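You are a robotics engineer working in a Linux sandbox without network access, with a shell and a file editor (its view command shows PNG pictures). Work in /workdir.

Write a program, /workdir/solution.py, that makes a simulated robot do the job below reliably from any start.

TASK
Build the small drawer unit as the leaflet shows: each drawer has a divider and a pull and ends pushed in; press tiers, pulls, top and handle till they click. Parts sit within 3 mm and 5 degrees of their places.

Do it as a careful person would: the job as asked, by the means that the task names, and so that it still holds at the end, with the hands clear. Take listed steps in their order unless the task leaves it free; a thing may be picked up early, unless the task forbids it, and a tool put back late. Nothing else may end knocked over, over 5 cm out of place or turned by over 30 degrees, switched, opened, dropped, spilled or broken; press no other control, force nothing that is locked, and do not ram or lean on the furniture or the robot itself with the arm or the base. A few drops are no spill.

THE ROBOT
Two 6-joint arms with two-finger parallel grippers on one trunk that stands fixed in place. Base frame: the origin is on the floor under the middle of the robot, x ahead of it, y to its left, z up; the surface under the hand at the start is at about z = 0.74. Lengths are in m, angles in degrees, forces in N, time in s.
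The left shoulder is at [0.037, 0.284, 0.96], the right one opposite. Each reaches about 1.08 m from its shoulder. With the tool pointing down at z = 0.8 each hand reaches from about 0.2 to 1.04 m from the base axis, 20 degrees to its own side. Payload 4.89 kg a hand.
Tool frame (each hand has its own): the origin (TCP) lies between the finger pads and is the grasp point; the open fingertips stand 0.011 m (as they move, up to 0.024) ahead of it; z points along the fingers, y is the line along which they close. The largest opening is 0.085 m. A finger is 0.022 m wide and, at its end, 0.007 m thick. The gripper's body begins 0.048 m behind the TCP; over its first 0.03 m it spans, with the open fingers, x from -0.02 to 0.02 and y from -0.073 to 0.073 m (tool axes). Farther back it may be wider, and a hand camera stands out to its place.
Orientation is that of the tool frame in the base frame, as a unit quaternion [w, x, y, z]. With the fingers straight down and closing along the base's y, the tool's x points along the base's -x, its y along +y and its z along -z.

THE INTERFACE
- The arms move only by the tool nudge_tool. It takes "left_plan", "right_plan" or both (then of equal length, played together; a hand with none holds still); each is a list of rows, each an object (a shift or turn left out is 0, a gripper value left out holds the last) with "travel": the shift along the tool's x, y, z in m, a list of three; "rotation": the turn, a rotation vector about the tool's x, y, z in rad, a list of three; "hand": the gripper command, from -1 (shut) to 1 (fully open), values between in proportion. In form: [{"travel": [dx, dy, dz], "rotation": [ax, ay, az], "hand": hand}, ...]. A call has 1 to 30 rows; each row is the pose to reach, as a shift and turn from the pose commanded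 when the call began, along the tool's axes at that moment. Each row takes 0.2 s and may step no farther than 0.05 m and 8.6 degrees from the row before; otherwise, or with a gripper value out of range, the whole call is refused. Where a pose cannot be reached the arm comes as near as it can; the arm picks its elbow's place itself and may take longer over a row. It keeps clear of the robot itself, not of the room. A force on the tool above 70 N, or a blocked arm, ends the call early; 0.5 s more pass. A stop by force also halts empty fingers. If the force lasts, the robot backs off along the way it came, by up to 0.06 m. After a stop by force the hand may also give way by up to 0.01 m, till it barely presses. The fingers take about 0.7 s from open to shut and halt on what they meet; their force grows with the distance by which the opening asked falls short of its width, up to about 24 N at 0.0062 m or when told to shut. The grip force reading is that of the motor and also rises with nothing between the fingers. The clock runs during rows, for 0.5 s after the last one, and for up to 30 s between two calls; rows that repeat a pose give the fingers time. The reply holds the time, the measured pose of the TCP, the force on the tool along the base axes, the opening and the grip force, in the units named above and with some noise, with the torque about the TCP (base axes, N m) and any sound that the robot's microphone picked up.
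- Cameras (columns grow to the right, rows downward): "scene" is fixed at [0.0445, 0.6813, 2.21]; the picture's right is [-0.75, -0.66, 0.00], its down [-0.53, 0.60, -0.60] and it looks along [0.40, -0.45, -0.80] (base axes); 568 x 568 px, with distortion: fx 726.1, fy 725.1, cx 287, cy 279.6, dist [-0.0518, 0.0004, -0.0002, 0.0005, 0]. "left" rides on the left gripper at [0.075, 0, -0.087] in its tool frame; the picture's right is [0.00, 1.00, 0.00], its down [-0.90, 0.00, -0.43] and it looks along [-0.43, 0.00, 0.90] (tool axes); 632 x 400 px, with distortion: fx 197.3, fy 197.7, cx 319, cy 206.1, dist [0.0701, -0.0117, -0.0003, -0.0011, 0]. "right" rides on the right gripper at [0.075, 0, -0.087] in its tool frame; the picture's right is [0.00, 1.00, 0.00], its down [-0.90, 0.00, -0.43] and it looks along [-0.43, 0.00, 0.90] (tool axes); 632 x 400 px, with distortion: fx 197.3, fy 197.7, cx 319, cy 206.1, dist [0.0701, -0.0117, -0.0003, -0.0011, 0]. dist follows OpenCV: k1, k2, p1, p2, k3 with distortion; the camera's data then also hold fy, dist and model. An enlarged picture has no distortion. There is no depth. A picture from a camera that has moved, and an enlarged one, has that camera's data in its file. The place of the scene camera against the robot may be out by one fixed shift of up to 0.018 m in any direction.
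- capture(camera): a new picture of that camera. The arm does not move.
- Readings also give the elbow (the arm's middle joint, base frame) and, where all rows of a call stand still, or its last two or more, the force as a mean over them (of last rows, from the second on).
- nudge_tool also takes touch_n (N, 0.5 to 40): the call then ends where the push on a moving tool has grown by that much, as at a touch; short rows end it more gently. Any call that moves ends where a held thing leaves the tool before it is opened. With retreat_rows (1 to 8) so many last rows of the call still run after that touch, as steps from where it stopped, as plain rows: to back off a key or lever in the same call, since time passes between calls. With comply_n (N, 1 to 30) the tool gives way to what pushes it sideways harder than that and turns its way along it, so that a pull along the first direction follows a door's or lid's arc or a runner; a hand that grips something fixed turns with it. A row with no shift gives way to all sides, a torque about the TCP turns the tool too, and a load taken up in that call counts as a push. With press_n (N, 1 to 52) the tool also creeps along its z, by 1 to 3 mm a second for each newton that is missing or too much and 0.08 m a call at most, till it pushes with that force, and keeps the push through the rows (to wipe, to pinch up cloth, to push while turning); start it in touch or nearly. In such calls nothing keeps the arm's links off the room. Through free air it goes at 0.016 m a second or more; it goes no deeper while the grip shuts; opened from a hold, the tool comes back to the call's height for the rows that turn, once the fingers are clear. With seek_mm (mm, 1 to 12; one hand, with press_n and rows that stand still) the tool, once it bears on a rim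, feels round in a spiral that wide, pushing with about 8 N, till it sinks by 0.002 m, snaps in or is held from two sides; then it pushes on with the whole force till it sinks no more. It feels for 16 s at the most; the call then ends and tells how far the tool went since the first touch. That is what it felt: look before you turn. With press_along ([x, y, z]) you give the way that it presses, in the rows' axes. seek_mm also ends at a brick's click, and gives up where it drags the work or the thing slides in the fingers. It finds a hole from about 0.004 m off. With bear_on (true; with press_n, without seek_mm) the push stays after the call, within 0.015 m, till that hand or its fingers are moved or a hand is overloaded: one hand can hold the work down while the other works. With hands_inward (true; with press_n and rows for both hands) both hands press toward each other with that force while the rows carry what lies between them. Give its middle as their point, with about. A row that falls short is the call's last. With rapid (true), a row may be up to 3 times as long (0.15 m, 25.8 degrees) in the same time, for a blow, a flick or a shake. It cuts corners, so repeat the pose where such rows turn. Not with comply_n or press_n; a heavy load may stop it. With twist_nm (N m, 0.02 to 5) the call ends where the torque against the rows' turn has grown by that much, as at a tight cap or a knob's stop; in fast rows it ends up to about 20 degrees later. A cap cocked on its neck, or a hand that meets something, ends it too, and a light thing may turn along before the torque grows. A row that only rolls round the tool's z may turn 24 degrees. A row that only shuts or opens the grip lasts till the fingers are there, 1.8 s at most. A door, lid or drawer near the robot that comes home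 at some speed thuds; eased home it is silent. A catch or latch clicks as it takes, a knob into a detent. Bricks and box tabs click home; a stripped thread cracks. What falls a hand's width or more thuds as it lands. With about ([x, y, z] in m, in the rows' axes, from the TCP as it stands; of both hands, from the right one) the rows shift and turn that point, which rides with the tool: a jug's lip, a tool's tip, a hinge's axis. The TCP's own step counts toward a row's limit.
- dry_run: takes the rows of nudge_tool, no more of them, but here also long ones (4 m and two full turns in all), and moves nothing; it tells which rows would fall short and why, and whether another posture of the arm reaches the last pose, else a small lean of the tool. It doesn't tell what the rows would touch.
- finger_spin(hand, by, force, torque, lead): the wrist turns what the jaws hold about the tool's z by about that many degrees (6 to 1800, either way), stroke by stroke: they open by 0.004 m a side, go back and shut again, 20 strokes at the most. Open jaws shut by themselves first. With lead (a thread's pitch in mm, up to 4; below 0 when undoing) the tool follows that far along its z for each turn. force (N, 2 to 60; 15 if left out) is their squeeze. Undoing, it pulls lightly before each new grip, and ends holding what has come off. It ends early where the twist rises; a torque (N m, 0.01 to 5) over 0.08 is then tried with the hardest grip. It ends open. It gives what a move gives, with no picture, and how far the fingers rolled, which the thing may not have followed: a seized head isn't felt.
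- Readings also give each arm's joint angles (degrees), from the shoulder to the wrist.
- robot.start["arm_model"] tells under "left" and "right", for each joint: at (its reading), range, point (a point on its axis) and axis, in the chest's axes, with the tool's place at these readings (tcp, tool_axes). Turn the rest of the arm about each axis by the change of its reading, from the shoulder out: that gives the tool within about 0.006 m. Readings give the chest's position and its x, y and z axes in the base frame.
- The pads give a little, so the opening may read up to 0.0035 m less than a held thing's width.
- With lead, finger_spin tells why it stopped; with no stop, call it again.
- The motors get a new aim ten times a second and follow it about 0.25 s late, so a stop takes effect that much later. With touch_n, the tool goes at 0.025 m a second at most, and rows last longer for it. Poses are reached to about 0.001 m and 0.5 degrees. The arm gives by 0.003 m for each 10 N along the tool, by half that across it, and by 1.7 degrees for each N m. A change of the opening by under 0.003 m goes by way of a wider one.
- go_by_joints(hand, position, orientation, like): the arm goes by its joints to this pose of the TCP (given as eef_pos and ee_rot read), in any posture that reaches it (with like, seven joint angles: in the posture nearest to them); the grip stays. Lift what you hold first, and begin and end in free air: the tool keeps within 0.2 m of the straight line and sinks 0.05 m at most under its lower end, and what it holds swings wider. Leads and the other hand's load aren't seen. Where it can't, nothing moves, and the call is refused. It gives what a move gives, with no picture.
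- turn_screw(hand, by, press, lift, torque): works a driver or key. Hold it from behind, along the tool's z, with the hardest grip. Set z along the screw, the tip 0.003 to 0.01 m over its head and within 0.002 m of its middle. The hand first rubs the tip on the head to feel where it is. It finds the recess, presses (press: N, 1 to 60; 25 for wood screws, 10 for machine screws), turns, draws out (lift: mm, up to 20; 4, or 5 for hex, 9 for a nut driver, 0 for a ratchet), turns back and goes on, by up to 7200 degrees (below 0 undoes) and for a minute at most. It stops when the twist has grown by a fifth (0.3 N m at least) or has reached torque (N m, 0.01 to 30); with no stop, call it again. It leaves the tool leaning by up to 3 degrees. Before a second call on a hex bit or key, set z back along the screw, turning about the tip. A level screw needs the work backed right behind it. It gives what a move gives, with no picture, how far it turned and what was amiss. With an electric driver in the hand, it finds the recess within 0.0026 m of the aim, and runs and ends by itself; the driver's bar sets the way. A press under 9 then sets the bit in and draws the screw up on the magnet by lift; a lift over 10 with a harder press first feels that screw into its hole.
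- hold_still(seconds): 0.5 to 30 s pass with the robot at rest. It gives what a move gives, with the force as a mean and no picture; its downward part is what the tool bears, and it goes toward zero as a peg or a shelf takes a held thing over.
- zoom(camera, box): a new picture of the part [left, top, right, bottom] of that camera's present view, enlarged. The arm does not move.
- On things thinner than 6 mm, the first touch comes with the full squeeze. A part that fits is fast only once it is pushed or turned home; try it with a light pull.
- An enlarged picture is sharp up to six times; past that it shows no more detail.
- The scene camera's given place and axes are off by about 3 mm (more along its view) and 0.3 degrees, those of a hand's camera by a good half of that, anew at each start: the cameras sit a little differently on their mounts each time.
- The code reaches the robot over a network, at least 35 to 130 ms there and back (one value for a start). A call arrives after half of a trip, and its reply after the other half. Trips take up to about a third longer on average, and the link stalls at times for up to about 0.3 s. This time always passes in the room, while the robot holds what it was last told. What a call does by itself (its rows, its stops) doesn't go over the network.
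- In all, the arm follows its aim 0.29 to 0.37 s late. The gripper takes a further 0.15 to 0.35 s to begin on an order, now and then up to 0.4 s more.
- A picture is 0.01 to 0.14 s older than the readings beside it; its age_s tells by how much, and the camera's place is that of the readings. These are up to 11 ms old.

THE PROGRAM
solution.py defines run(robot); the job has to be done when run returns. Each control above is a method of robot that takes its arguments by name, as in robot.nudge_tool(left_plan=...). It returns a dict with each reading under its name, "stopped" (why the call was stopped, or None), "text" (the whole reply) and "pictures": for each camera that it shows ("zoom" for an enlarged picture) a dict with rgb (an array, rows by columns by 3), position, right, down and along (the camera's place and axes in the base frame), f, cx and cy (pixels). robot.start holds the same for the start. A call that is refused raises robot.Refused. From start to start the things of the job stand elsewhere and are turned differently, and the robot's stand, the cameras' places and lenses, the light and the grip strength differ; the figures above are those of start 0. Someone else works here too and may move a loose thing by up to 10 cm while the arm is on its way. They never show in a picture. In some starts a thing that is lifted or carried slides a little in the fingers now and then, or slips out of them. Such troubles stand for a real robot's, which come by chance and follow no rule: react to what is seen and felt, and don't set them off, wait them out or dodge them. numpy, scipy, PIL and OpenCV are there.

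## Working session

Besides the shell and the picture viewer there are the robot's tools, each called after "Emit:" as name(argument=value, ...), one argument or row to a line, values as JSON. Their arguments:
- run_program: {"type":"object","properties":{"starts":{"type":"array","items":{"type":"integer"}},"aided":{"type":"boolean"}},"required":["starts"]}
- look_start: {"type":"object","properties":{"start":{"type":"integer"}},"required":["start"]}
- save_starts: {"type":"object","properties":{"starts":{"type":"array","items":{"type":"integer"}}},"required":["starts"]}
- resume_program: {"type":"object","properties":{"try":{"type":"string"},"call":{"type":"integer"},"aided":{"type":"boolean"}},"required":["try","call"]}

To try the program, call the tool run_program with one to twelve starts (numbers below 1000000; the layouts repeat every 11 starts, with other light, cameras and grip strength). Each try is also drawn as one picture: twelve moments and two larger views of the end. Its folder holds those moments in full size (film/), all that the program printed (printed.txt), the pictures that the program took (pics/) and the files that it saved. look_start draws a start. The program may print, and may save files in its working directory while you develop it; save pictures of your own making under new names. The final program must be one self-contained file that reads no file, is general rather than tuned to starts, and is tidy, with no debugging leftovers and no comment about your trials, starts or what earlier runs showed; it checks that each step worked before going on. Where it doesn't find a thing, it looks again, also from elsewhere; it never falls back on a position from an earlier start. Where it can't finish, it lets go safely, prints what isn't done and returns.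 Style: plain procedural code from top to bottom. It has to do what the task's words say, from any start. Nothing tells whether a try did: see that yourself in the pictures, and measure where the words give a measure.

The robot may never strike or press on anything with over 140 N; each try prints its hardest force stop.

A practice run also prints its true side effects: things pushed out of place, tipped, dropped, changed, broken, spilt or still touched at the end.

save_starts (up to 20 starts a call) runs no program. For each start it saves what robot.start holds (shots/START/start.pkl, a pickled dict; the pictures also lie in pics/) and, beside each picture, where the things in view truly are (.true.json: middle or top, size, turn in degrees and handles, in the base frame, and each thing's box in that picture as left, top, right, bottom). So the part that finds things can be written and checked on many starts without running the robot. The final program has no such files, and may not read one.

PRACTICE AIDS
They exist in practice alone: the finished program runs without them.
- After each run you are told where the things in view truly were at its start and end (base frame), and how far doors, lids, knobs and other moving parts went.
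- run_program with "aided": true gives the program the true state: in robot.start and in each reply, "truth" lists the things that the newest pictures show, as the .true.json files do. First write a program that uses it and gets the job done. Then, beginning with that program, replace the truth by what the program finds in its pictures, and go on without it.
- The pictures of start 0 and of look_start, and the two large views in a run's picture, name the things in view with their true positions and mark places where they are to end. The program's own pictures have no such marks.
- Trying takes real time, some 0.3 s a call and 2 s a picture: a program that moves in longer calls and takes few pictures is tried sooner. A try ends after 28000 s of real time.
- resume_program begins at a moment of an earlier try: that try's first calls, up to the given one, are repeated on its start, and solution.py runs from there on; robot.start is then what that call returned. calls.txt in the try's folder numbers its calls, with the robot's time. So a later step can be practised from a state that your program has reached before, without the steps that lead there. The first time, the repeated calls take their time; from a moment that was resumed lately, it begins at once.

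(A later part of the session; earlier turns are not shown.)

View /workdir/runs/030_start49/fit105.jpg

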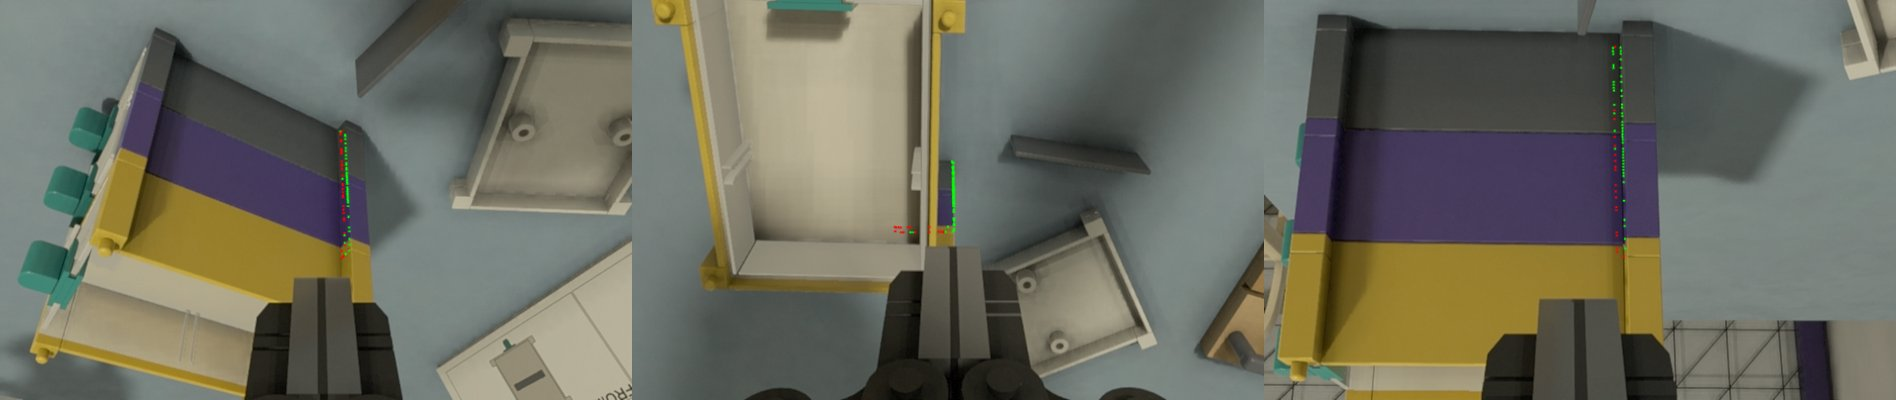

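```bash
cd /workdir && cat dev/p5_job.py
```

```text
# ------------------------------------------------------- picking and putting

def refit_in_hand(hand, pictures):
    """Finds how the held part really sits: it may slide and turn along the pads, but hardly across them."""
    part, tool, pads = world["held"][hand], tool_at(hand), pose(0.014 * UP)
    slide = unscrew(inverse(pads) @ part["grip"] @ part["grasp"]["tool"] @ pads) * (1, 0, 1, 0, 1, 0)
    part["pose"] = tool @ pads @ screw(slide) @ inverse(part["grasp"]["tool"] @ pads)
    sag = 0.25 if part["kind"] == "divider" else 1
    result = fit([part], pictures, tool @ pads, (1.2, 0.3 * sag, 1.2, sag, 2.5, 0.7 * sag))
    for shift, swing in ((5, 10), (10, 20)):
        if result["edges"] < 0.55:
            wider = fit([part], pictures, tool @ pads, (shift, 0.4 * sag, shift, 2 * sag, swing, 1.5 * sag))
            result = wider if wider["edges"] > result["edges"] + 0.02 else result
    if not is_sound(result):
        raise RuntimeError("the %s is not seen in the fingers" % part["name"])
    part["pose"] = result["move"] @ part["pose"]
    part["grip"] = inverse(tool) @ part["pose"]


def check_front(hand, pictures):
    """Makes sure, before it goes in, that the held part's front is where it was thought to be."""
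    part = world["held"][hand]
    about = pose(axes=turn(UP, 180))
    same, other = (fit([dict(part, pose=place)], pictures, place, (0.6, 0.6, 0.6, 0.3, 0.3, 0.3))["quality"]
                   for place in (part["pose"], part["pose"] @ about))
    if other > 1.04 * same:
        part.update(pose=part["pose"] @ about, grip=part["grip"] @ about,
                    grasp=dict(part["grasp"], tool=about @ part["grasp"]["tool"]))
        raise RuntimeError("the %s faces the other way" % part["name"])


def guide(hand, places, step=0.003, **options):
    """Takes the held part through the places."""
    path = [world["aim"][hand]]
    for place in places:
        path += straight(path[-1], place @ inverse(world["held"][hand]["grip"]), step, 700 * step)
    return play({hand: path[1:]}, **options)


def fingers_hold(hand, grasp):
    return max(0.0007, grasp["width"] - 0.0045) < opening_of(hand) < grasp["width"] + 0.003


def close_on(hand, part, grasp):
    set_fingers(hand, 0)
    if not fingers_hold(hand, grasp):
        set_fingers(hand, grasp["opening"])
        raise RuntimeError("the fingers did not close on the %s" % part["name"])
    part.update(base=None, astray=False, grip=inverse(grasp["tool"]), grasp=grasp, taken_at=centre_of(part))
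    world["held"] = {each: part if each == hand else None for each in HANDS}


def pick_up(part, plan):
    """Takes a part and lifts it. For one that lies flat, the fingertips first feel for what it lies on."""
    hand, grasp, thought = plan["hand"], plan["grasp"], part["pose"]
    travel(hand, lifted(part, thought, thought @ grasp["tool"]), grasp["opening"])
    if not follow(part, [look(hand, [part], 0.02)]):
        raise RuntimeError("the %s is not where it was" % part["name"])
    distance, angle = apart(thought, part["pose"])
    if distance > 0.006 or angle > 5:
        raise RuntimeError("the %s has been moved" % part["name"])
    tool, heights = part["pose"] @ grasp["tool"], carry(part["pose"], part["shape"]["corners"])[:, 2]
    top, flat = lifted(part, part["pose"], tool), lies_flat(part)
    path = straight(world["aim"][hand], top) + straight(top, tool, 0.005)
    if flat:
        path += straight(tool, shifted(tool, -0.007 * UP), 0.001)
    if play({hand: path}, touch_n=3 if flat else 5):
        if not flat or apart(tool_at(hand), tool)[0] > 0.008:
            raise RuntimeError("the fingers met something on their way to the %s" % part["name"])
        go(hand, shifted(world["aim"][hand], 0.8 * MM * UP))
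    if flat:
        tool = world["aim"][hand]
        grasp = dict(grasp, tool=inverse(part["pose"]) @ tool)
    close_on(hand, part, grasp)
    clear = shifted(tool, UP * 0.016)
    above = within_reach(hand, shifted(tool, UP * max(0.045, world["table"] + 0.066 - heights.min())))
    if play({hand: straight(tool, clear, 0.004) + straight(clear, above, 0.02)}):
        raise RuntimeError("the %s could not be lifted" % part["name"])


def let_go(hand):
    part = world["held"][hand]
    if np.linalg.norm(force_on(hand)) > 2.5:
        go(hand, tool_at(hand), 0.004)
    world["held"][hand] = None
    set_fingers(hand, max(part["grasp"]["opening"], min(FULL_OPENING, opening_of(hand) + 0.008)))
    if go(hand, within_reach(hand, lifted(part, part["pose"], world["aim"][hand])), 0.01):
        raise RuntimeError("the hand could not draw back from the %s" % part["name"])


def hand_over(part, plan):
    """Passes a part from one hand to the other in the air."""
    giver, second = plan["hand"], plan["second"]
    taker = OTHER[giver]
    if not holder_of(part):
        pick_up(part, plan)
    first, offer = part["grasp"], plan["place"] @ inverse(part["grip"])
    travel(giver, offer)
    travel(taker, plan["place"] @ second["tool"] @ pose(-0.15 * UP), second["opening"])
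    if apart(world["aim"][giver], offer)[0] > 0.01 or go(taker, world["aim"][taker] @ pose(0.08 * UP), 0.02):
        raise RuntimeError("the hands could not meet")
    refit_in_hand(giver, [look(hand, [part]) for hand in HANDS])
    tool = part["pose"] @ second["tool"]
    near = tool @ pose(-0.05 * UP)
    if (not hands_fit(part, dict(first, tool=inverse(part["grip"])), second, 0.003)
            or play({taker: straight(world["aim"][taker], near, 0.01) + straight(near, tool, 0.004)}, touch_n=4)):
        go(taker, tool @ pose(-0.15 * UP), 0.02)
        raise RuntimeError("the other hand does not get at the %s" % part["name"])
    close_on(taker, part, second)
    set_fingers(giver, first["opening"])
    if any(go(hand, world["aim"][hand] @ pose(-0.1 * UP), 0.01) for hand in (giver, taker)):
        raise RuntimeError("the hands could not part")


def set_down(part, plan):
    """Takes a part to its place on the table."""
    hand, place = plan["hand"], plan["place"]
    if not holder_of(part):
        pick_up(part, plan)
    travel(hand, shifted(place, 0.066 * UP) @ inverse(part["grip"]))
    refit_in_hand(hand, [look(hand, [part])])
    guide(hand, [shifted(place, 0.062 * UP)], 0.01)
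    guide(hand, [shifted(place, -0.004 * UP)], 0.004, touch_n=3)
    if abs(part["pose"][2, 3] - place[2, 3]) > 0.006:
        raise RuntimeError("the %s met something above the table" % part["name"])
    let_go(hand)
    part.update(pose=place, astray=place[2, 2] < 0.99)
    if not follow(part, [look(hand, [part])]):
        raise RuntimeError("the %s does not stand where it was put" % part["name"])


# ------------------------------------------------------------ making room

def outline(shape, place, border=0.0):
    return cv2.convexHull(carry(place, widened(shape, border))[:, :2].astype(np.float32))


def overlap(first, second):
    return cv2.intersectConvexConvex(first, second)[0] > 1e-7


def site_outline(site):
    """The unit's ground, with the room in front that the first drawer needs."""
    corners = carry(site, [(x, y, 0) for x in (-0.07, 0.07) for y in (-0.125, 0.077)])
    return cv2.convexHull(corners[:, :2].astype(np.float32))


def free_places(part):
    """Places for the part on the table, off the building site and away from fallen parts, the best first."""
    site = named("grey tier")["pose"] if named("grey tier")["placed"] else world.get("site")
    shape = part["shape"]
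    taken = [outline(other["shape"], other["pose"], 0.04 * other["astray"]) for other in others_than(part)]
    taken += [] if site is None else [site_outline(site)]
    grid = table_grid(0.015, 0).reshape(-1, 3)
    reach = np.min([np.linalg.norm(grid[:, :2] - world["arms"][hand]["base"][:2], axis=1) for hand in HANDS], axis=0)
    half = (shape["high"] - shape["low"])[:2].min() / 2
    good = (table_margin(grid) > half + 0.025) & (gap_to_room(grid + 0.01 * UP) > half + 0.01) & (reach < 1.04)
    good &= gap_to_parts(grid + 0.002 * UP, others_than(part), 0.1) > half + 0.012
    costs = 25 * np.maximum(0, reach - 0.84) + 3 * np.linalg.norm(grid - part["pose"][:3, 3], axis=1)
    options, turns = [], [(yaw, turn(UP, yaw)) for yaw in range(0, 360, 30)]
    for index, (yaw, axes) in itertools.product(np.flatnonzero(good)[np.argsort(costs[good])], turns):
        place = pose(grid[index], axes)
        corners, rim = carry(place, shape["corners"]), outline(shape, place, 0.014)
        margin = table_margin(corners).min()
        if margin > 0.02 and gap_to_room(corners).min() > 0.012 and not any(overlap(rim, other) for other in taken):
            rims = [outline(shape, place, border) for border in (0.025, 0.04)]
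            options.append((costs[index] + 0.25 * sum(overlap(each, other) for each in rims for other in taken)
                            + 20 * max(0, 0.06 - margin) + abs(wrapped(yaw - yaw_of(part["pose"]))) / 300, place))
        if len(options) > 4800:
            break
    return sorted(options, key=lambda option: option[0])


def as_it_lies(part):
    """The part's pose, turned as it is now, on a level at zero."""
    place = pose(axes=part["pose"][:3, :3]) @ pose(-part["shape"]["middle"])
    return shifted(place, -carry(place, part["shape"]["skin"])[:, 2].min() * UP)


def plan_parking(part, then=lambda moved: True, lie=np.eye(4)):
    """A move that sets a part on a free place on the table, one at which then(part) holds, or None."""
    if part["kind"] not in STEADY and lie[2, 2] > 0.99:
        return None
    options = [(cost, place @ lie) for cost, place in free_places(part)]
    for _ in range(12):
        places, costs = [place for _, place in options[:400]], [2 * cost for cost, _ in options[:400]]
        plan = places and plan_move(part, places, extra=costs, rescue=part["astray"])
        if not plan:
            options = options[400:]
        elif then(dict(part, pose=plan["place"], astray=False)):
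            return plan
        else:
            options = [(cost, place) for cost, place in options
                       if apart(place, plan["place"])[0] > 0.04 or apart(place, plan["place"])[1] > 45]
    return None


def lay_down(hand):
    """Lowers what a hand holds, however it hangs, onto a free place if one is in reach, and lets go."""
    part, tool = world["held"][hand], world["aim"][hand]
    hanging = centre_of(part)[2] - carry(part["pose"], part["shape"]["corners"])[:, 2].min()
    for _, place in free_places(dict(part, shape=SHAPES["tray"])) + free_places(part):
        over = shifted(tool, place[:3, 3] + (hanging + 0.07) * UP - centre_of(part))
        if (np.isfinite(strain(hand, over) + strain(hand, shifted(over, -0.07 * UP)))
                and clearance(over, opening_of(hand), others_than(part), part) > 0.008):
            travel(hand, over)
            break
    go(hand, shifted(world["aim"][hand], (world["table"] + hanging - centre_of(part)[2] - 0.02) * UP), 0.005, touch_n=3)
    part["astray"] = True
    let_go(hand)
    lose(part)


def in_the_way(site):
    return [part for part in others_than(named("grey tier"), *world["held"].values())
            if not part["placed"] and part["kind"] in STEADY and part["base"] is None
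            and overlap(outline(part["shape"], part["pose"]), site_outline(site))]


def choose_site():
    """Where to build: near both arms, away from the table's edge, with few parts in the way."""
    rack, options = named("rack"), []
    for x in np.arange(0.66, 0.851, 0.01):
        for y in np.arange(-0.12, 0.121, 0.01):
            site = upright(x, y, world["table"], -90)
            corners = carry(site, SHAPES["tier"]["corners"])
            far = max(np.linalg.norm(site[:2, 3] - world["arms"][hand]["base"][:2]) for hand in HANDS)
            margin = table_margin(corners).min()
            at_rack = rack["pose"] is not None and overlap(
                outline(rack["shape"], rack["pose"], 0.02), site_outline(site))
            if margin > 0.03 and far < 0.89 and gap_to_room(corners).min() > 0.02 and not at_rack:
                options.append((len(in_the_way(site)) + 20 * max(0, far - 0.81) + 20 * max(0, 0.08 - margin), site))
    if not options:
        raise RuntimeError("there is no room to build")
    return min(options, key=lambda option: option[0])[1]
```

```bash
cd /workdir && cat dev/p1_base.py
```

```text
"""Builds the small drawer unit of the leaflet.

The parts are found by matching their edges in the hand cameras' pictures. The
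grey tier is set where both arms reach it, and the other parts follow in the
leaflet's order. Poses are 4 x 4 matrices in the base frame; a part's own frame
lies at the middle of its underside, with its front toward -y.
"""
import collections
import functools
import itertools

import cv2
import numpy as np
from scipy import ndimage
from scipy.optimize import least_squares
from scipy.spatial.transform import Rotation

MM = 0.001
HANDS = ("left", "right")
SIDE = {"left": 1.0, "right": -1.0}
OTHER = {"left": "right", "right": "left"}
UP = np.array([0.0, 0.0, 1.0])
DOWN = np.diag([-1.0, 1.0, -1.0])
FULL_OPENING = 0.085
AREA = (0.54, 1.24, -0.66, 0.54)
LEAST_SPARE = 0.004
MAP_STEP = 0.005
MAP_HEIGHT = 0.27
SYMMETRIC = ("divider", "tray", "handle")
TWO_FACED = ("tier", "drawer", "rack")
HOLLOW = ("tier", "drawer", "tray")
STEADY = ("tier", "drawer", "tray", "pull")
CAMERA_AT = np.array([0.075, 0.0, -0.087])
CAMERA_AXES = np.array([[0, 1, 0], [-0.9026, 0, -0.4305], [-0.4305, 0, 0.9026]]).T

world = {}


# ---------------------------------------------------------------- geometry

def turn(axis, degrees):
    return Rotation.from_rotvec(np.radians(degrees) * np.asarray(axis, float)).as_matrix()


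def pose(position=(0, 0, 0), axes=np.eye(3)):
    result = np.eye(4)
    result[:3, :3] = axes
    result[:3, 3] = position
    return result


def upright(x, y, z, yaw):
    return pose((x, y, z), turn(UP, yaw))


def shifted(frame, shift):
    return pose(shift) @ frame


def inverse(frame):
    return pose(-frame[:3, :3].T @ frame[:3, 3], frame[:3, :3].T)


def carry(frame, points):
    return np.asarray(points) @ frame[:3, :3].T + frame[:3, 3]


def screw(step):
    """The pose that a shift and a rotation vector, six numbers in all, lead to."""
    return pose(step[:3], Rotation.from_rotvec(step[3:]).as_matrix())


def unscrew(frame):
    return np.r_[frame[:3, 3], Rotation.from_matrix(frame[:3, :3]).as_rotvec()]


def yaw_of(frame):
    return np.degrees(np.arctan2(frame[1, 0] - frame[0, 1], frame[0, 0] + frame[1, 1]))


def lean_of(tools):
    """How far one or many tools point away from straight down, in degrees."""
    return np.degrees(np.arccos(np.clip(-tools[..., 2, 2], -1, 1)))


def spun(frame, centre, axis, degrees):
    return pose(centre, turn(axis, degrees)) @ pose(-np.asarray(centre)) @ frame


def wrapped(degrees):
    return (degrees + 180) % 360 - 180


def apart(first, second):
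    """The distance and the angle in degrees between two poses."""
    step = unscrew(inverse(first) @ second)
    return np.linalg.norm(step[:3]), np.degrees(np.linalg.norm(step[3:]))


def between(first, second, share):
    return first @ screw(share * unscrew(inverse(first) @ second))


def box_distance(points, boxes):
    """The distance of each point from the nearest box, below zero inside one."""
    out = np.maximum(boxes[None, :, 0::2] - points[:, None], points[:, None] - boxes[None, :, 1::2])
    return (np.linalg.norm(np.maximum(out, 0), axis=2) + np.minimum(out.max(2), 0)).min(1)


def box_edges(box):
    edges = []
    for axis in range(3):
        for a in (0, 1):
            for b in (0, 1):
                end = np.zeros((2, 3))
                end[:, axis] = box[2 * axis:2 * axis + 2]
                end[:, (axis + 1) % 3] = box[2 * ((axis + 1) % 3) + a]
                end[:, (axis + 2) % 3] = box[2 * ((axis + 2) % 3) + b]
                edges.append(end)
    return edges


def box_skin(boxes, step):
    """Points all over the faces of the boxes."""
    points = []
    for box in boxes:
        ticks = [np.linspace(low, high, int((high - low) / step) + 2) for low, high in box.reshape(3, 2)]
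        grid = np.stack(np.meshgrid(*ticks, indexing="ij"), -1).reshape(-1, 3)
        points.append(grid[((grid == box[0::2]) | (grid == box[1::2])).any(1)])
    return np.vstack(points)


# ------------------------------------------------------ shapes of the parts

def mirrored(boxes, axis):
    twins = np.array(boxes, float)
    twins[:, [2 * axis, 2 * axis + 1]] = -twins[:, [2 * axis + 1, 2 * axis]]
    return [tuple(box) for box in boxes] + [tuple(box) for box in twins]


def arc(x, y, z, radius, start=0, end=360):
    angles = np.radians(np.arange(start, end + 1, 22.5))
    points = np.c_[x + radius * np.cos(angles), y + radius * np.sin(angles), z + 0 * angles]
    return list(zip(points[:-1], points[1:]))


def make_shape(boxes, cores=(), lines=(), rods=(), step=2.0, keep=None):
    """Edge samples of a part, from measures in mm.

    boxes show their creases, cores only hide things, lines are further edges,
    and rods (start, end, radius) are cylinders with an outline.
    """
    solid = np.array(list(boxes) + list(cores), float)
    edges = [(edge, 0, True) for box in boxes for edge in box_edges(box)]
    edges += [(np.array(line, float), 0, False) for line in lines]
    edges += [(np.array([start, end], float), side * radius, False) for start, end, radius in rods for side in (-1, 1)]
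    samples = []
    for (start, end), radius, crease in edges:
        length = np.linalg.norm(end - start)
        count = max(1, round(length / step))
        points = start + (end - start) * ((np.arange(count) + 0.5) / count)[:, None]
        along = (end - start) / length
        if crease:
            u, v = np.roll(along, 1), np.roll(along, 2)
            filled = sum(box_distance(points + 0.02 * (a * u + b * v), solid) < 0 for a in (-1, 1) for b in (-1, 1))
            points = points[filled % 2 == 1]
        samples += [np.r_[point, along, radius] for point in points if keep is None or keep(point)]
    shuffled = np.random.default_rng(0).permutation
    samples = shuffled(np.unique(np.round(samples, 4), axis=0))
    low, high = solid[:, 0::2].min(0) * MM, solid[:, 1::2].max(0) * MM
    return {"points": samples[:, :3] * MM, "along": samples[:, 3:6], "radius": samples[:, 6] * MM,
            "boxes": solid * MM, "skin": box_skin(solid * MM, 0.011),
            "probes": shuffled(box_skin(solid * MM, 0.004))[:70], "low": low, "high": high,
            "middle": (low + high) / 2, "corners": box_skin(np.c_[low, high].reshape(1, 6), 1.0)}


def make_shapes():
    pegs = [(x, y) for x in (-52, 52) for y in (-59, 59)]
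    tier = make_shape(
        [(-46, 46, -65, 62, 0, 3), (-46, 46, 62, 65, 0, 44)]
        + mirrored([(46, 49, -53, 53, 0, 44)] + mirrored([(46, 58, 53, 65, 0, 44)], 1), 0),
        cores=[(x - 2, x + 2, y - 2, y + 2, 44, 50) for x, y in pegs],
        rods=[((x, y, 44), (x, y, 48), 2.9) for x, y in pegs])
    drawer = make_shape(
        [(-45, 45, -63, 63, 0, 2.4), (-42.6, 42.6, 60.6, 63, 2.4, 36), (-42.6, 42.6, -63, -60.6, 2.4, 26)]
        + mirrored([(42.6, 45, -63, 63, 2.4, 36), (12.3, 42.6, -63, -60.6, 26, 36),
                    (38.6, 42.6, 7.9, 10.3, 2.4, 35), (38.6, 42.6, 13.9, 16.3, 2.4, 35)], 0),
        keep=lambda point: abs(point[2] - 2.4) > 0.1)
    flanges = [(-15.9, 15.9, *span)
               for span in ((3.6, 4.8, 0, 18), (4.8, 6.1, 3, 18), (9.5, 10.8, 3, 18), (10.8, 12, 0, 18))]
    pull = make_shape(
        flanges + [(-11.9, 11.9, 6.1, 9.5, 8, 18)],
        cores=[(-6.3, 6.3, -7, 3.6, 0, 17.4), (-4.4, 4.4, -10.6, -7, 0, 17.4)],
        lines=[line for z in (0, 17.5) for line in
               [((-6.9, 3.6, z), (-6.5, -6.5, z)), ((6.9, 3.6, z), (6.5, -6.5, z)), ((-1, -12, z), (1, -12, z))]
               + arc(-1, -6.5, z, 5.5, 180, 270) + arc(1, -6.5, z, 5.5, 270, 360)]
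        + [((-11.9, y, 18), (11.9, y, 18)) for y in (6.1, 9.5)],
        rods=[((x, -6.5, 0.5), (x, -6.5, 17), 5.5) for x in (-1, 1)], step=0.8,
        keep=lambda point: not (4 < point[1] < 11 and 0.1 < point[2] < 3.1))
    divider = make_shape([(-41.8, 41.8, -1.45, 1.45, 0, 30)], step=1.2)
    tray = make_shape(
        [(-46, 46, -62, 62, 0, 3)] + mirrored([(-46, 46, 62, 65, 0, 16)], 1)
        + mirrored([(46, 49, -53, 53, 0, 16)] + mirrored([(46, 58, 53, 65, 0, 16)], 1), 0),
        cores=mirrored([(24, 36, -2.4, 2.4, 3, 13), (27.6, 32.4, -6, 6, 3, 13), (25.5, 34.5, -4.5, 4.5, 3, 13)], 0),
        lines=[line for x in (-30, 30) for radius in (6.55, 2.85) for line in arc(x, 0, 13.2, radius)],
        rods=[((x, 0, 4), (x, 0, 13), 6.5) for x in (-30, 30)])
    posts = [(x, low, high, radius) for x in (-30, 30) for low, high, radius in ((9, 31.4, 5.5), (0, 9, 2.5))]
    bar = [np.array(corner) for corner in itertools.product((-34, 34), (-3.3, 3.3), (33.4, 38.7))]
    handle = make_shape(
        [], cores=[(-36, 36, -3.3, 3.3, 33.4, 38.7), (-34, 34, -5.3, 5.3, 33.4, 38.7), (-34, 34, -3.3, 3.3, 31.4, 40.7)]
        + [(x - a * radius, x + a * radius, -b * radius, b * radius, low, high + 2)
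           for x, low, high, radius in posts for a, b in ((0.88, 0.42), (0.42, 0.88))],
        lines=[line for x, low, _, radius in posts for line in arc(x, 0, low, radius)],
        rods=[((x, 0, low), (x, 0, high), radius) for x, low, high, radius in posts]
        + [(a, b, 2) for a, b in itertools.combinations(bar, 2) if (a != b).sum() == 1], step=1.2)
    rack = make_shape([(-40, 40, -20, 130, 0, 16)])
    return {"tier": tier, "drawer": drawer, "pull": pull, "divider": divider, "tray": tray,
            "handle": handle, "rack": rack}


SHAPES = make_shapes()


def widened(shape, border):
    return shape["corners"] + border * np.sign(shape["corners"] - shape["middle"])


def tip_ahead(opening):
    """How far the fingertips stand ahead of the TCP."""
    return 0.0243 + 0.057 * (np.cos(np.arcsin(opening / 0.114 - 0.096)) - 1)


def gripper_boxes(opening):
    half, tip = opening / 2 / MM, tip_ahead(opening) / MM
    fingers = [(-8, 8, half, half + 7, tip - 5, tip), (-11, 11, half, half + 7, tip - 38, tip - 5),
               (-8, 8, half + 7, half + 14, tip - 40, tip - 7), (-16, 16, half, half + 15, tip - 56, tip - 39),
               (-14, 14, half + 15, half + 32, tip - 56, tip - 45),
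               (-20, 20, half / 2, 48 + half * 0.6, -66, tip - 56)]
    body = [(-20, 20, -64 - half / 4, 64 + half / 4, -100, -66), (-22, 22, -32, 32, -66, -48),
            (-40, 40, -42, 42, -150, -70), (-66, -40, -22, 22, -135, -85), (60, 104, -22, 22, -128, -84)]
    return np.array(mirrored(fingers, 1) + body, float) * MM


# ------------------------------------------------------ what rests on what

def new_part(name, kind, colour):
    """A part of the job.

    It is placed once it belongs to the unit, fast once it has clicked onto its
    base, and astray from when it has fallen till it is picked up again.
    """
    part = {"name": name, "kind": kind, "colour": colour, "shape": SHAPES[kind],
            "pose": None, "last": None, "base": None, "placed": False, "fast": False, "astray": False}
    world["parts"].append(part)
    return part


def named(name):
    return next(part for part in world["parts"] if part["name"] == name)


def mounted_on(base):
    return [part for part in world["parts"] if part["base"] is base]


def holder_of(part):
    return next((hand for hand in HANDS if world["held"][hand] is part), None)


def centre_of(part):
    return carry(part["pose"], part["shape"]["middle"])


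def put(part, place):
    """Notes where a part is, or None if that isn't known; what rests on it goes along."""
    part["pose"] = place
    for rider in mounted_on(part):
        put(rider, None if place is None else place @ rider["seat"])


def lose(part):
    part.update(last=part["pose"], base=None, taken_at=part["taken_at"] if holder_of(part) else centre_of(part))
    put(part, None)


def mount(part, base, seat):
    part.update(base=base, seat=seat)
    put(part, None if base["pose"] is None else base["pose"] @ seat)


def with_riders(part, place, only_fast=False):
    """Copies of a part and of what rests on it, as they would stand with the part at that place."""
    return [dict(part, pose=place)] + [copy for rider in mounted_on(part) if rider["fast"] or not only_fast
                                       for copy in with_riders(rider, place @ rider["seat"], only_fast)]


def others_than(*parts):
    return [other for other in world["parts"] if other["pose"] is not None
            and all(other["name"] != part["name"] for part in parts if part is not None)]


# ---------------------------------------------------------------- the arms

def measure_arm(model, chest):
    """Link lengths of an arm, from the robot's own description."""
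    point, axis = np.array(model["point"]), np.array(model["axis"])
    normal = axis[1]
    wrist = point[5] + axis[5] * ((point[6] - point[5]) @ axis[5])

    def length(vector):
        return np.linalg.norm(vector - normal * (vector @ normal))

    return {"base": np.r_[point[0, :2], point[1, 2]] + chest, "aside": (wrist - point[0]) @ normal,
            "upper": length(point[3] - point[1]), "fore": length(point[4] - point[3]),
            "link": length(wrist - point[4]), "hand": np.linalg.norm(wrist - model["tcp"])}


def posture(hand, tool):
    """The reach left over at one or many tool poses, the wrist's roll in degrees, and the arm's joints."""
    arm = world["arms"][hand]
    wrist = tool[..., :3, 3] - arm["hand"] * tool[..., :3, 2]
    x, y = wrist[..., 0] - arm["base"][0], wrist[..., 1] - arm["base"][1]
    azimuth = np.arctan2(y, x) - np.arcsin(arm["aside"] / np.maximum(np.hypot(x, y), 0.2))
    normal = np.stack([-np.sin(azimuth), np.cos(azimuth), 0 * azimuth], -1)
    link = np.cross(tool[..., :3, 2], normal)
    link /= np.linalg.norm(link, axis=-1, keepdims=True)
    knuckle = wrist - arm["link"] * link
    span = knuckle - arm["aside"] * normal - arm["base"]
    stretch = np.linalg.norm(span, axis=-1, keepdims=True)
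    roll = np.degrees(np.arctan2((link * tool[..., :3, 1]).sum(-1), -(link * tool[..., :3, 0]).sum(-1)))
    forward = np.minimum(arm["upper"], (stretch ** 2 + arm["upper"] ** 2 - arm["fore"] ** 2) / (2 * stretch))
    upward = np.sqrt(arm["upper"] ** 2 - forward ** 2)
    elbow = arm["base"] + (span * forward + np.cross(span, normal) * upward) / stretch
    joints = [elbow, arm["base"] + span, knuckle, wrist, wrist + 0.1 * tool[..., :3, 2]]
    return arm["upper"] + arm["fore"] - stretch[..., 0], roll, joints


def tool_at(hand):
    w, x, y, z = world["reply"][hand + "_ee_rot"]
    return pose(world["reply"][hand + "_eef_pos"], Rotation.from_quat([x, y, z, w]).as_matrix())


def opening_of(hand):
    return float(np.clip(world["reply"][hand + "_opening"], 0, FULL_OPENING))


def force_on(hand):
    reply = world["reply"]
    return np.array(reply.get(hand + "_mean force", reply[hand + "_force"]))


def listen(reply):
    sounds = reply["text"].partition("heard:")[2].partition("\n")[0]
    world["clicks"] += ("snap" in sounds or "click" in sounds) - ("pop" in sounds)


def note(reply):
    world["reply"] = reply
    for hand, part in world["held"].items():
        if part is not None:
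            part["pose"] = tool_at(hand) @ part["grip"]
    listen(reply)


def play(paths, opening=None, **options):
    """Takes each hand through its list of poses, one a row. Returns why it stopped early, or None.

    Rows count from the commanded pose, which is not reported: it is kept as the
    hand's aim and drawn toward the readings by as much as it is in doubt.
    """
    count = max(len(path) for path in paths.values())
    count += count > 1 and not options
    paths = {hand: list(path) + [path[-1]] * (count - len(path)) for hand, path in paths.items()}
    done = 0
    while done < count:
        size = 1
        while size < min(30, count - done) and all(
                apart(world["aim"][hand], path[done + size])[1] < 170 for hand, path in paths.items()):
            size += 1
        plans = {}
        for hand, path in paths.items():
            steps = [unscrew(inverse(world["aim"][hand]) @ tool) for tool in path[done:done + size]]
            plans[hand + "_plan"] = [{"travel": step[:3].tolist(), "rotation": step[3:].tolist()} for step in steps]
            if opening is not None:
                plans[hand + "_plan"][0]["hand"] = float(2 * opening / FULL_OPENING - 1)
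        note(world["robot"].nudge_tool(**plans, **options))
        stopped = world["reply"]["stopped"]
        astray = [hand for hand, path in paths.items()
                  if not follow_aim(hand, [world["aim"][hand]] + path[done:done + size], stopped, options)]
        if stopped or astray:
            return stopped or "the arm fell short"
        done += size
    return None


def follow_aim(hand, path, stopped, options):
    """Updates a hand's aim after a call. Returns whether the aim is still known."""
    tool = tool_at(hand)
    aim = path[-1]
    if stopped and "lies on the row's line" in stopped:
        dense = [between(a, b, share) for a, b in zip(path, path[1:]) for share in np.linspace(0, 1, 9)]
        aim = min(dense, key=lambda point: np.linalg.norm(point[:3, 3] - tool[:3, 3]))
        stopped = None
    distance, angle = apart(aim, tool)
    loaded = np.linalg.norm(force_on(hand)) > 2.5
    if stopped or distance > (0.03 if loaded else 0.007) or angle > 3:
        world["aim"][hand], world["doubt"][hand] = tool, (2 * MM) ** 2
        return False
    if apart(path[0], aim)[0] > MM and not loaded and not (options and world["reply"]["stopped"]):
        last_step = max(apart(a, b)[0] for a, b in zip(path[-3:], path[-3:][1:]))
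        doubt = world["doubt"][hand] + (0.15 * MM + 0.002 * apart(path[0], aim)[0]) ** 2
        trust = doubt / (doubt + (0.55 * MM + 0.05 * last_step) ** 2)
        aim, world["doubt"][hand] = between(aim, tool, trust), (1 - trust) * doubt
    world["aim"][hand] = aim
    return True


def straight(start, goal, step=0.04, degrees=7.5):
    distance, angle = apart(start, goal)
    count = int(max(np.ceil(distance / step), np.ceil(angle / degrees), 1))
    return [between(start, goal, (k + 1) / count) for k in range(count)]


def go(hand, goal, step=0.04, **options):
    return play({hand: straight(world["aim"][hand], goal, step)}, **options)


def set_fingers(hand, opening):
    return play({hand: [world["aim"][hand]]}, opening=opening)


def tool_axes(yaw, tilt=0.0):
    """Fingers down, turned by yaw and then tipped away from the camera's side by tilt."""
    return turn(UP, yaw) @ turn((0, -1, 0), tilt) @ DOWN


def viewing_pose(point, yaw, tilt, distance):
    axes = tool_axes(yaw, tilt)
    return pose(point - axes @ (CAMERA_AT + distance * CAMERA_AXES[:, 2]), axes)


def begin(robot):
    world.clear()
    start = robot.start
    world.update(robot=robot, reply=start, clicks=0, table=0.74, parts=[], held=dict.fromkeys(HANDS),
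                 tint={}, room=np.ones((1, 1, 1)), calibrated=False, setbacks=0, rng=np.random.default_rng(0))
    world["arms"] = {hand: measure_arm(start["arm_model"][hand], np.array(start["chest position"])) for hand in HANDS}
    world["aim"] = {hand: tool_at(hand) for hand in HANDS}
    world["doubt"] = dict.fromkeys(HANDS, (0.4 * MM) ** 2)
    world["mount"] = {hand: np.zeros(6) for hand in HANDS}
    world["lens"] = {hand: start["pictures"][hand] for hand in HANDS}
```

```bash
cd /workdir && awk '/^== state 192 /,/^== state 224 /' runs/030_start49/log.txt | cut -c1-200; cat dev/build.py
```

```text
== state 192 divider real 807
>> advance divider
>> pick_up ('divider 2', 'left', 'tilt', 0, 'w', 2.9, [0.0, 0.0, 38.0], 0.1)
#193 t472.3 l[9] [875.5, 244.0, 831.9] F[0.1, 0.0, 1.3] o13.7   
  fit54 rack ['l'] e0.79 c1.00 [238] [-0.2, 0.4, -0.1, 0.0, 0.0, -0.07]
  fit55 divider 2 ['l'] e0.93 c0.80 [156] [-0.1, 0.1, -0.0, 0.0, 0.0, -0.08]
#195 t475.7 l[11] [872.5, 243.2, 783.0] F[-0.8, -0.7, 0.2] o13.7 {'touch_n': 5}  
#196 t477.2 l[1] [872.6, 243.3, 782.9] F[0.1, 0.2, 0.1] o2.8   
#197 t479.8 l[9] [874.8, 243.8, 844.2] F[-0.5, 0.0, -0.6] o2.8   
#198 t483.6 r[14] [598.5, -400.9, 1059.1] F[-0.3, -1.4, -0.4] o34.6   
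#199 t487.0 l[13] [754.0, -62.6, 887.6] F[-0.9, -0.4, -0.4] o2.8   
#200 t490.2 r[11] [662.9, -211.2, 1016.9] F[-0.5, 0.0, 0.2] o34.6   
  fit56 divider 2 ['l', 'r'] e0.56 c0.86 [65, 88] [-1.2, 0.0, -1.6, 0.08, -1.24, -0.01]
<< refit_in_hand [-0.9, 0.0, -1.6, 0.08, -1.24, -0.01]
  fit57 grey tier+purple tier ['l', 'r'] e0.68 c0.87 [288, 712] [-0.3, 0.2, -0.3, 0.0, 0.0, 0.1]
  fit58 drawer 2+pull 1 ['l', 'r'] e0.61 c0.89 [681, 471] [-0.2, 0.1, 0.5, 0.0, 0.0, 0.0]
#203 t493.6 l[7] [753.8, -61.8, 865.0] F[0.4, -0.2, 0.6] o2.8 {'touch_n': 6}  
<< guide [0.6, -0.0, 0.1, 0.24, 0.22, -0.11]
#204 t497.3 l[29] [754.1, -64.5, 857.4] F[-0.5, 1.6, 2.5] o2.8 {'touch_n': 3} STOP:stopped in row 15 (left hand): the force on the tool changed by as much as was asked; the commanded pose now l 
<< guide [1.4, 0.2, 35.5, 0.07, 2.16, -0.27]
#205 t498.9 l[4] [753.9, -64.4, 865.7] F[-0.9, 0.2, -0.5] o2.8   
<< guide [0.5, -0.3, -1.2, -0.08, -0.89, -0.0]
#206 t500.1 l[2] [752.7, -61.2, 864.4] F[-0.3, 0.6, -0.7] o2.8 {'touch_n': 6}  
<< guide [0.0, -0.3, -0.5, 0.17, 0.14, 0.22]
#207 t503.8 l[29] [753.2, -64.0, 857.5] F[-0.5, -0.3, 2.6] o2.8 {'touch_n': 3} STOP:stopped in row 15 (left hand): the force on the tool changed by as much as was asked; the commanded pose now l 
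<< guide [0.9, 0.1, 35.6, -0.08, 2.16, 0.3]
#208 t505.4 l[4] [754.1, -64.6, 865.5] F[-0.1, -0.5, -0.3] o2.8   
<< guide [1.0, 0.8, -1.4, -0.16, -0.49, -0.0]
  fit59 divider 2 ['l', 'r'] e0.64 c0.94 [67, 86] [1.6, -0.0, -1.3, -0.03, 0.3, 0.06]
<< refit_in_hand [0.7, -0.0, -2.9, -0.03, -0.94, 0.06]
  fit60 grey tier+purple tier ['l', 'r'] e0.67 c0.78 [352, 697] [1.2, 0.1, -0.3, 0.0, 0.0, -0.28]
  fit61 drawer 2+pull 1 ['l', 'r'] e0.57 c0.89 [551, 454] [0.1, 0.1, 0.4, 0.0, 0.0, 0.18]
#211 t507.9 l[2] [755.0, -64.6, 863.7] F[-0.1, 0.1, -0.4] o2.8 {'touch_n': 6}  
<< guide [0.6, -0.1, 0.1, 0.03, -0.3, -0.24]
#212 t511.3 l[29] [754.5, -68.7, 855.7] F[0.3, -0.1, -0.1] o2.8 {'touch_n': 3} STOP:stopped in row 14 (left hand): the force on the tool changed by as much as was asked; the commanded pose now l 
<< guide [1.0, -0.3, 35.3, 0.41, 4.81, 0.0]
#213 t513.0 l[4] [753.4, -68.8, 864.7] F[0.6, -0.6, 0.4] o2.8   
<< guide [0.2, -1.1, -0.7, 0.0, 0.0, 0.0]
#214 t514.3 l[3] [753.7, -64.3, 864.2] F[0.3, 0.6, -0.2] o2.8 {'touch_n': 6}  
<< guide [0.0, -0.3, 0.6, 0.35, 0.19, 0.0]
#215 t517.0 l[29] [754.2, -66.2, 859.7] F[-0.9, 0.0, 0.8] o2.8 {'touch_n': 3} STOP:stopped in row 10 (left hand): the force on the tool changed by as much as was asked; the commanded pose now l 
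<< guide [-2.2, 0.1, 39.4, 0.08, 5.95, 0.0]
#216 t518.4 l[3] [754.3, -66.3, 865.7] F[-0.4, 0.8, -0.3] o2.8   
<< guide [0.1, 0.1, 0.4, 0.0, 0.0, 0.0]
  fit62 divider 2 ['l', 'r'] e0.66 c0.62 [77, 96] [0.5, 0.0, 0.1, -0.19, 1.38, 0.04]
<< refit_in_hand [0.8, -0.1, -2.8, -0.19, 0.44, 0.05]
  fit63 grey tier+purple tier ['l', 'r'] e0.68 c0.64 [498, 690] [3.9, 0.1, -0.3, 0.0, 0.0, -0.72]
  fit64 drawer 2+pull 1 ['l', 'r'] e0.58 c0.88 [554, 462] [0.2, -0.1, 0.4, 0.0, 0.0, 0.1]
#219 t521.1 l[4] [752.7, -69.4, 863.7] F[0.1, 0.0, 0.1] o2.8 {'touch_n': 6}  
<< guide [1.1, 0.4, -0.0, -0.12, -0.21, -0.15]
#220 t527.6 l[29] [751.9, -68.7, 827.3] F[0.3, -0.7, 0.5] o2.8 {'touch_n': 3} STOP:stopped in row 29 (left hand): the force on the tool changed by as much as was asked; the commanded pose now l 
<< guide [-0.3, -0.3, 6.6, 0.2, -0.05, -0.23]
#221 t529.0 l[1] [751.9, -68.7, 827.3] F[-0.1, 0.3, 0.0] o14.1   
#222 t530.8 l[5] [751.8, -69.5, 858.2] F[0.5, -0.4, 0.3] o14.1   
  fit65 grey tier+purple tier ['l', 'r'] e0.60 c0.72 [464, 644] [1.3, -0.2, -0.4, 0.0, 0.0, -0.29]
  fit66 drawer 2+pull 1 ['l', 'r'] e0.57 c0.85 [541, 485] [-0.2, -1.9, 0.9, 0.0, 0.0, -0.14]
  fit67 divider 2 ['l', 'r'] e0.74 c0.79 [122, 79] [0.4, -0.0, 0.0, 0.49, -1.95, 0.4]
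<< inspect ('divider 2', [-0.1, 0.9, 0.0, 1.93, 0.55, 0.4])
== state 224 yellow tier real 896
import sys,base64,glob
# usage: build.py tail [try call]
parts=['p1_base','p2_see','p3_move','p4_find','p5_job','p6_build']
import os
s='\n\n'.join(open(f'/workdir/dev/{p}.py').read() for p in parts if os.path.exists(f'/workdir/dev/{p}.py'))
if sys.argv[1]!='final':
    st='None'; call=0
    if len(sys.argv)>2:
        call=int(sys.argv[3]); st=repr(base64.b64encode(open(glob.glob(f'/workdir/runs/{sys.argv[2]}*/state_{call:03d}.pkl')[0],'rb').read()).decode())
    s+=f'\n\nRESUME_CALL={call}\nRESUME_STATE={st}\n'+open('/workdir/dev/dbg.py').read()+open(f'/workdir/dev/{sys.argv[1]}.py').read()
open('/workdir/solution.py','w').write(s); compile(s,'s','exec')
```

```bash
cd /workdir && awk '/^== state 78 /,/^== state 1[0-9][0-9] /' runs/030_start40/log.txt | cut -c1-200; for r in 026 027 028 030; do python tmp/sum.py $r -a 2>/dev/null | grep -E "^@[0-9]+ divider \[" | grep -o " n[0-9]* " ; done | sort | uniq -c
```

```text
== state 78 divider real 414
>> advance divider
>> pick_up ('divider 1', 'left', 'tilt', 0, 'w', 2.9, [0.0, 0.0, 38.0], 0.0)
#79 t197.2 l[9] [866.7, 195.7, 830.9] F[-0.1, 0.4, 0.2] o13.5   
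  fit21 rack ['l'] e0.77 c1.00 [154] [0.6, -0.3, -0.1, 0.0, 0.0, -0.21]
  fit22 divider 1 ['l'] e0.89 c0.82 [155] [-0.9, 0.3, -0.1, 0.0, 0.0, 0.2]
#81 t200.4 l[11] [866.7, 196.9, 785.9] F[0.1, -0.4, -0.8] o13.5 {'touch_n': 5}  
#82 t201.8 l[1] [866.6, 196.8, 785.9] F[0.0, 0.1, -0.0] o2.9   
#83 t204.3 l[9] [866.4, 196.5, 844.4] F[0.1, -0.8, 0.2] o2.9   
#84 t208.2 r[15] [599.6, -398.3, 1061.3] F[-0.4, 0.8, 1.2] o35.2   
#85 t210.5 l[8] [750.5, 10.8, 845.7] F[0.5, 0.7, -1.2] o2.9   
#86 t213.7 r[11] [659.6, -139.7, 973.7] F[0.2, 0.2, 1.1] o35.2   
  fit23 divider 1 ['l', 'r'] e0.56 c0.90 [54, 108] [-1.8, -0.0, 0.6, 0.11, -1.48, -0.07]
<< refit_in_hand [-1.4, 0.0, 0.6, 0.11, -1.48, -0.07]
  fit24 grey tier ['l', 'r'] e0.63 c0.74 [289, 491] [-0.1, 0.1, -0.4, 0.0, 0.0, 0.02]
  fit25 drawer 1+pull 1 ['l', 'r'] e0.63 c0.93 [549, 667] [-0.2, -0.8, 0.4, 0.0, 0.0, 0.06]
#89 t216.7 l[7] [749.9, 12.4, 822.3] F[-0.6, -0.7, 0.1] o2.9 {'touch_n': 6}  
<< guide [-0.3, -0.3, -1.1, 0.29, -0.1, -0.23]
#90 t219.3 l[29] [750.2, 10.0, 817.9] F[-0.8, -1.5, 2.3] o2.9 {'touch_n': 3} STOP:stopped in row 10 (left hand): the force on the tool changed by as much as was asked; the commanded pose now l 
<< guide [-2.7, -0.2, 37.6, 0.06, 6.15, -0.3]
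#91 t220.7 l[3] [749.1, 9.7, 824.5] F[-0.3, 0.1, -0.2] o2.9   
<< guide [0.4, -1.2, -0.8, -0.08, -0.08, -0.0]
#92 t222.1 l[4] [749.3, 13.6, 823.9] F[0.0, 0.0, 0.0] o2.9 {'touch_n': 6}  
<< guide [-1.4, -0.2, 0.5, 0.05, -0.18, -0.22]
#93 t224.7 l[29] [748.9, 9.1, 817.3] F[0.0, -0.2, 1.3] o2.9 {'touch_n': 3} STOP:stopped in row 10 (left hand): the force on the tool changed by as much as was asked; the commanded pose now l 
<< guide [-1.9, -0.5, 37.0, 0.23, 6.31, 0.18]
#94 t226.2 l[4] [749.0, 9.2, 823.0] F[0.5, -0.5, -0.3] o2.9   
<< guide [0.3, 0.1, -2.3, -0.0, -0.16, 0.0]
  fit26 divider 1 ['l', 'r'] e0.62 c0.86 [78, 97] [2.1, -0.0, 1.2, -0.1, 2.68, 0.02]
<< refit_in_hand [0.1, -0.0, 1.8, -0.1, 1.2, 0.02]
  fit27 grey tier ['l', 'r'] e0.63 c0.81 [303, 415] [0.1, 0.2, -0.1, 0.0, 0.0, -0.08]
  fit28 drawer 1+pull 1 ['l', 'r'] e0.61 c0.90 [512, 572] [-0.0, 0.1, 0.4, 0.0, 0.0, 0.0]
#97 t228.7 l[5] [751.2, 11.2, 824.0] F[-0.4, -0.3, 0.0] o2.9 {'touch_n': 6}  
<< guide [-1.0, -0.4, -0.6, 0.18, 0.31, 0.14]
#98 t235.0 l[29] [752.1, 10.2, 786.1] F[0.9, -0.1, 1.2] o2.9 {'touch_n': 3} STOP:stopped in row 29 (left hand): the force on the tool changed by as much as was asked; the commanded pose now l 
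<< guide [-0.4, 0.2, 4.5, -0.22, -0.09, 0.14]
#99 t236.3 l[1] [751.1, 9.7, 786.3] F[0.1, 0.2, -0.0] o14.1   
#100 t238.2 l[6] [752.6, 11.2, 834.4] F[0.1, -0.3, 0.1] o14.1   
  fit29 grey tier ['l', 'r'] e0.62 c0.78 [372, 375] [0.1, 1.2, -0.3, 0.0, 0.0, 0.19]
  fit30 drawer 1+pull 1 ['l', 'r'] e0.61 c0.88 [655, 567] [-0.1, -0.3, 0.7, 0.0, 0.0, 0.06]
  fit31 divider 1 ['l', 'r'] e0.79 c0.95 [123, 127] [-0.4, -0.3, 0.1, 0.08, 0.04, -0.08]
<< inspect ('divider 1', [0.2, -0.4, 0.1, -0.04, 0.08, -0.08])
== state 102 purple tier real 479
     37  n0 
     66  n1 
      1  n2 
      1  n3 
      1  n5 
```

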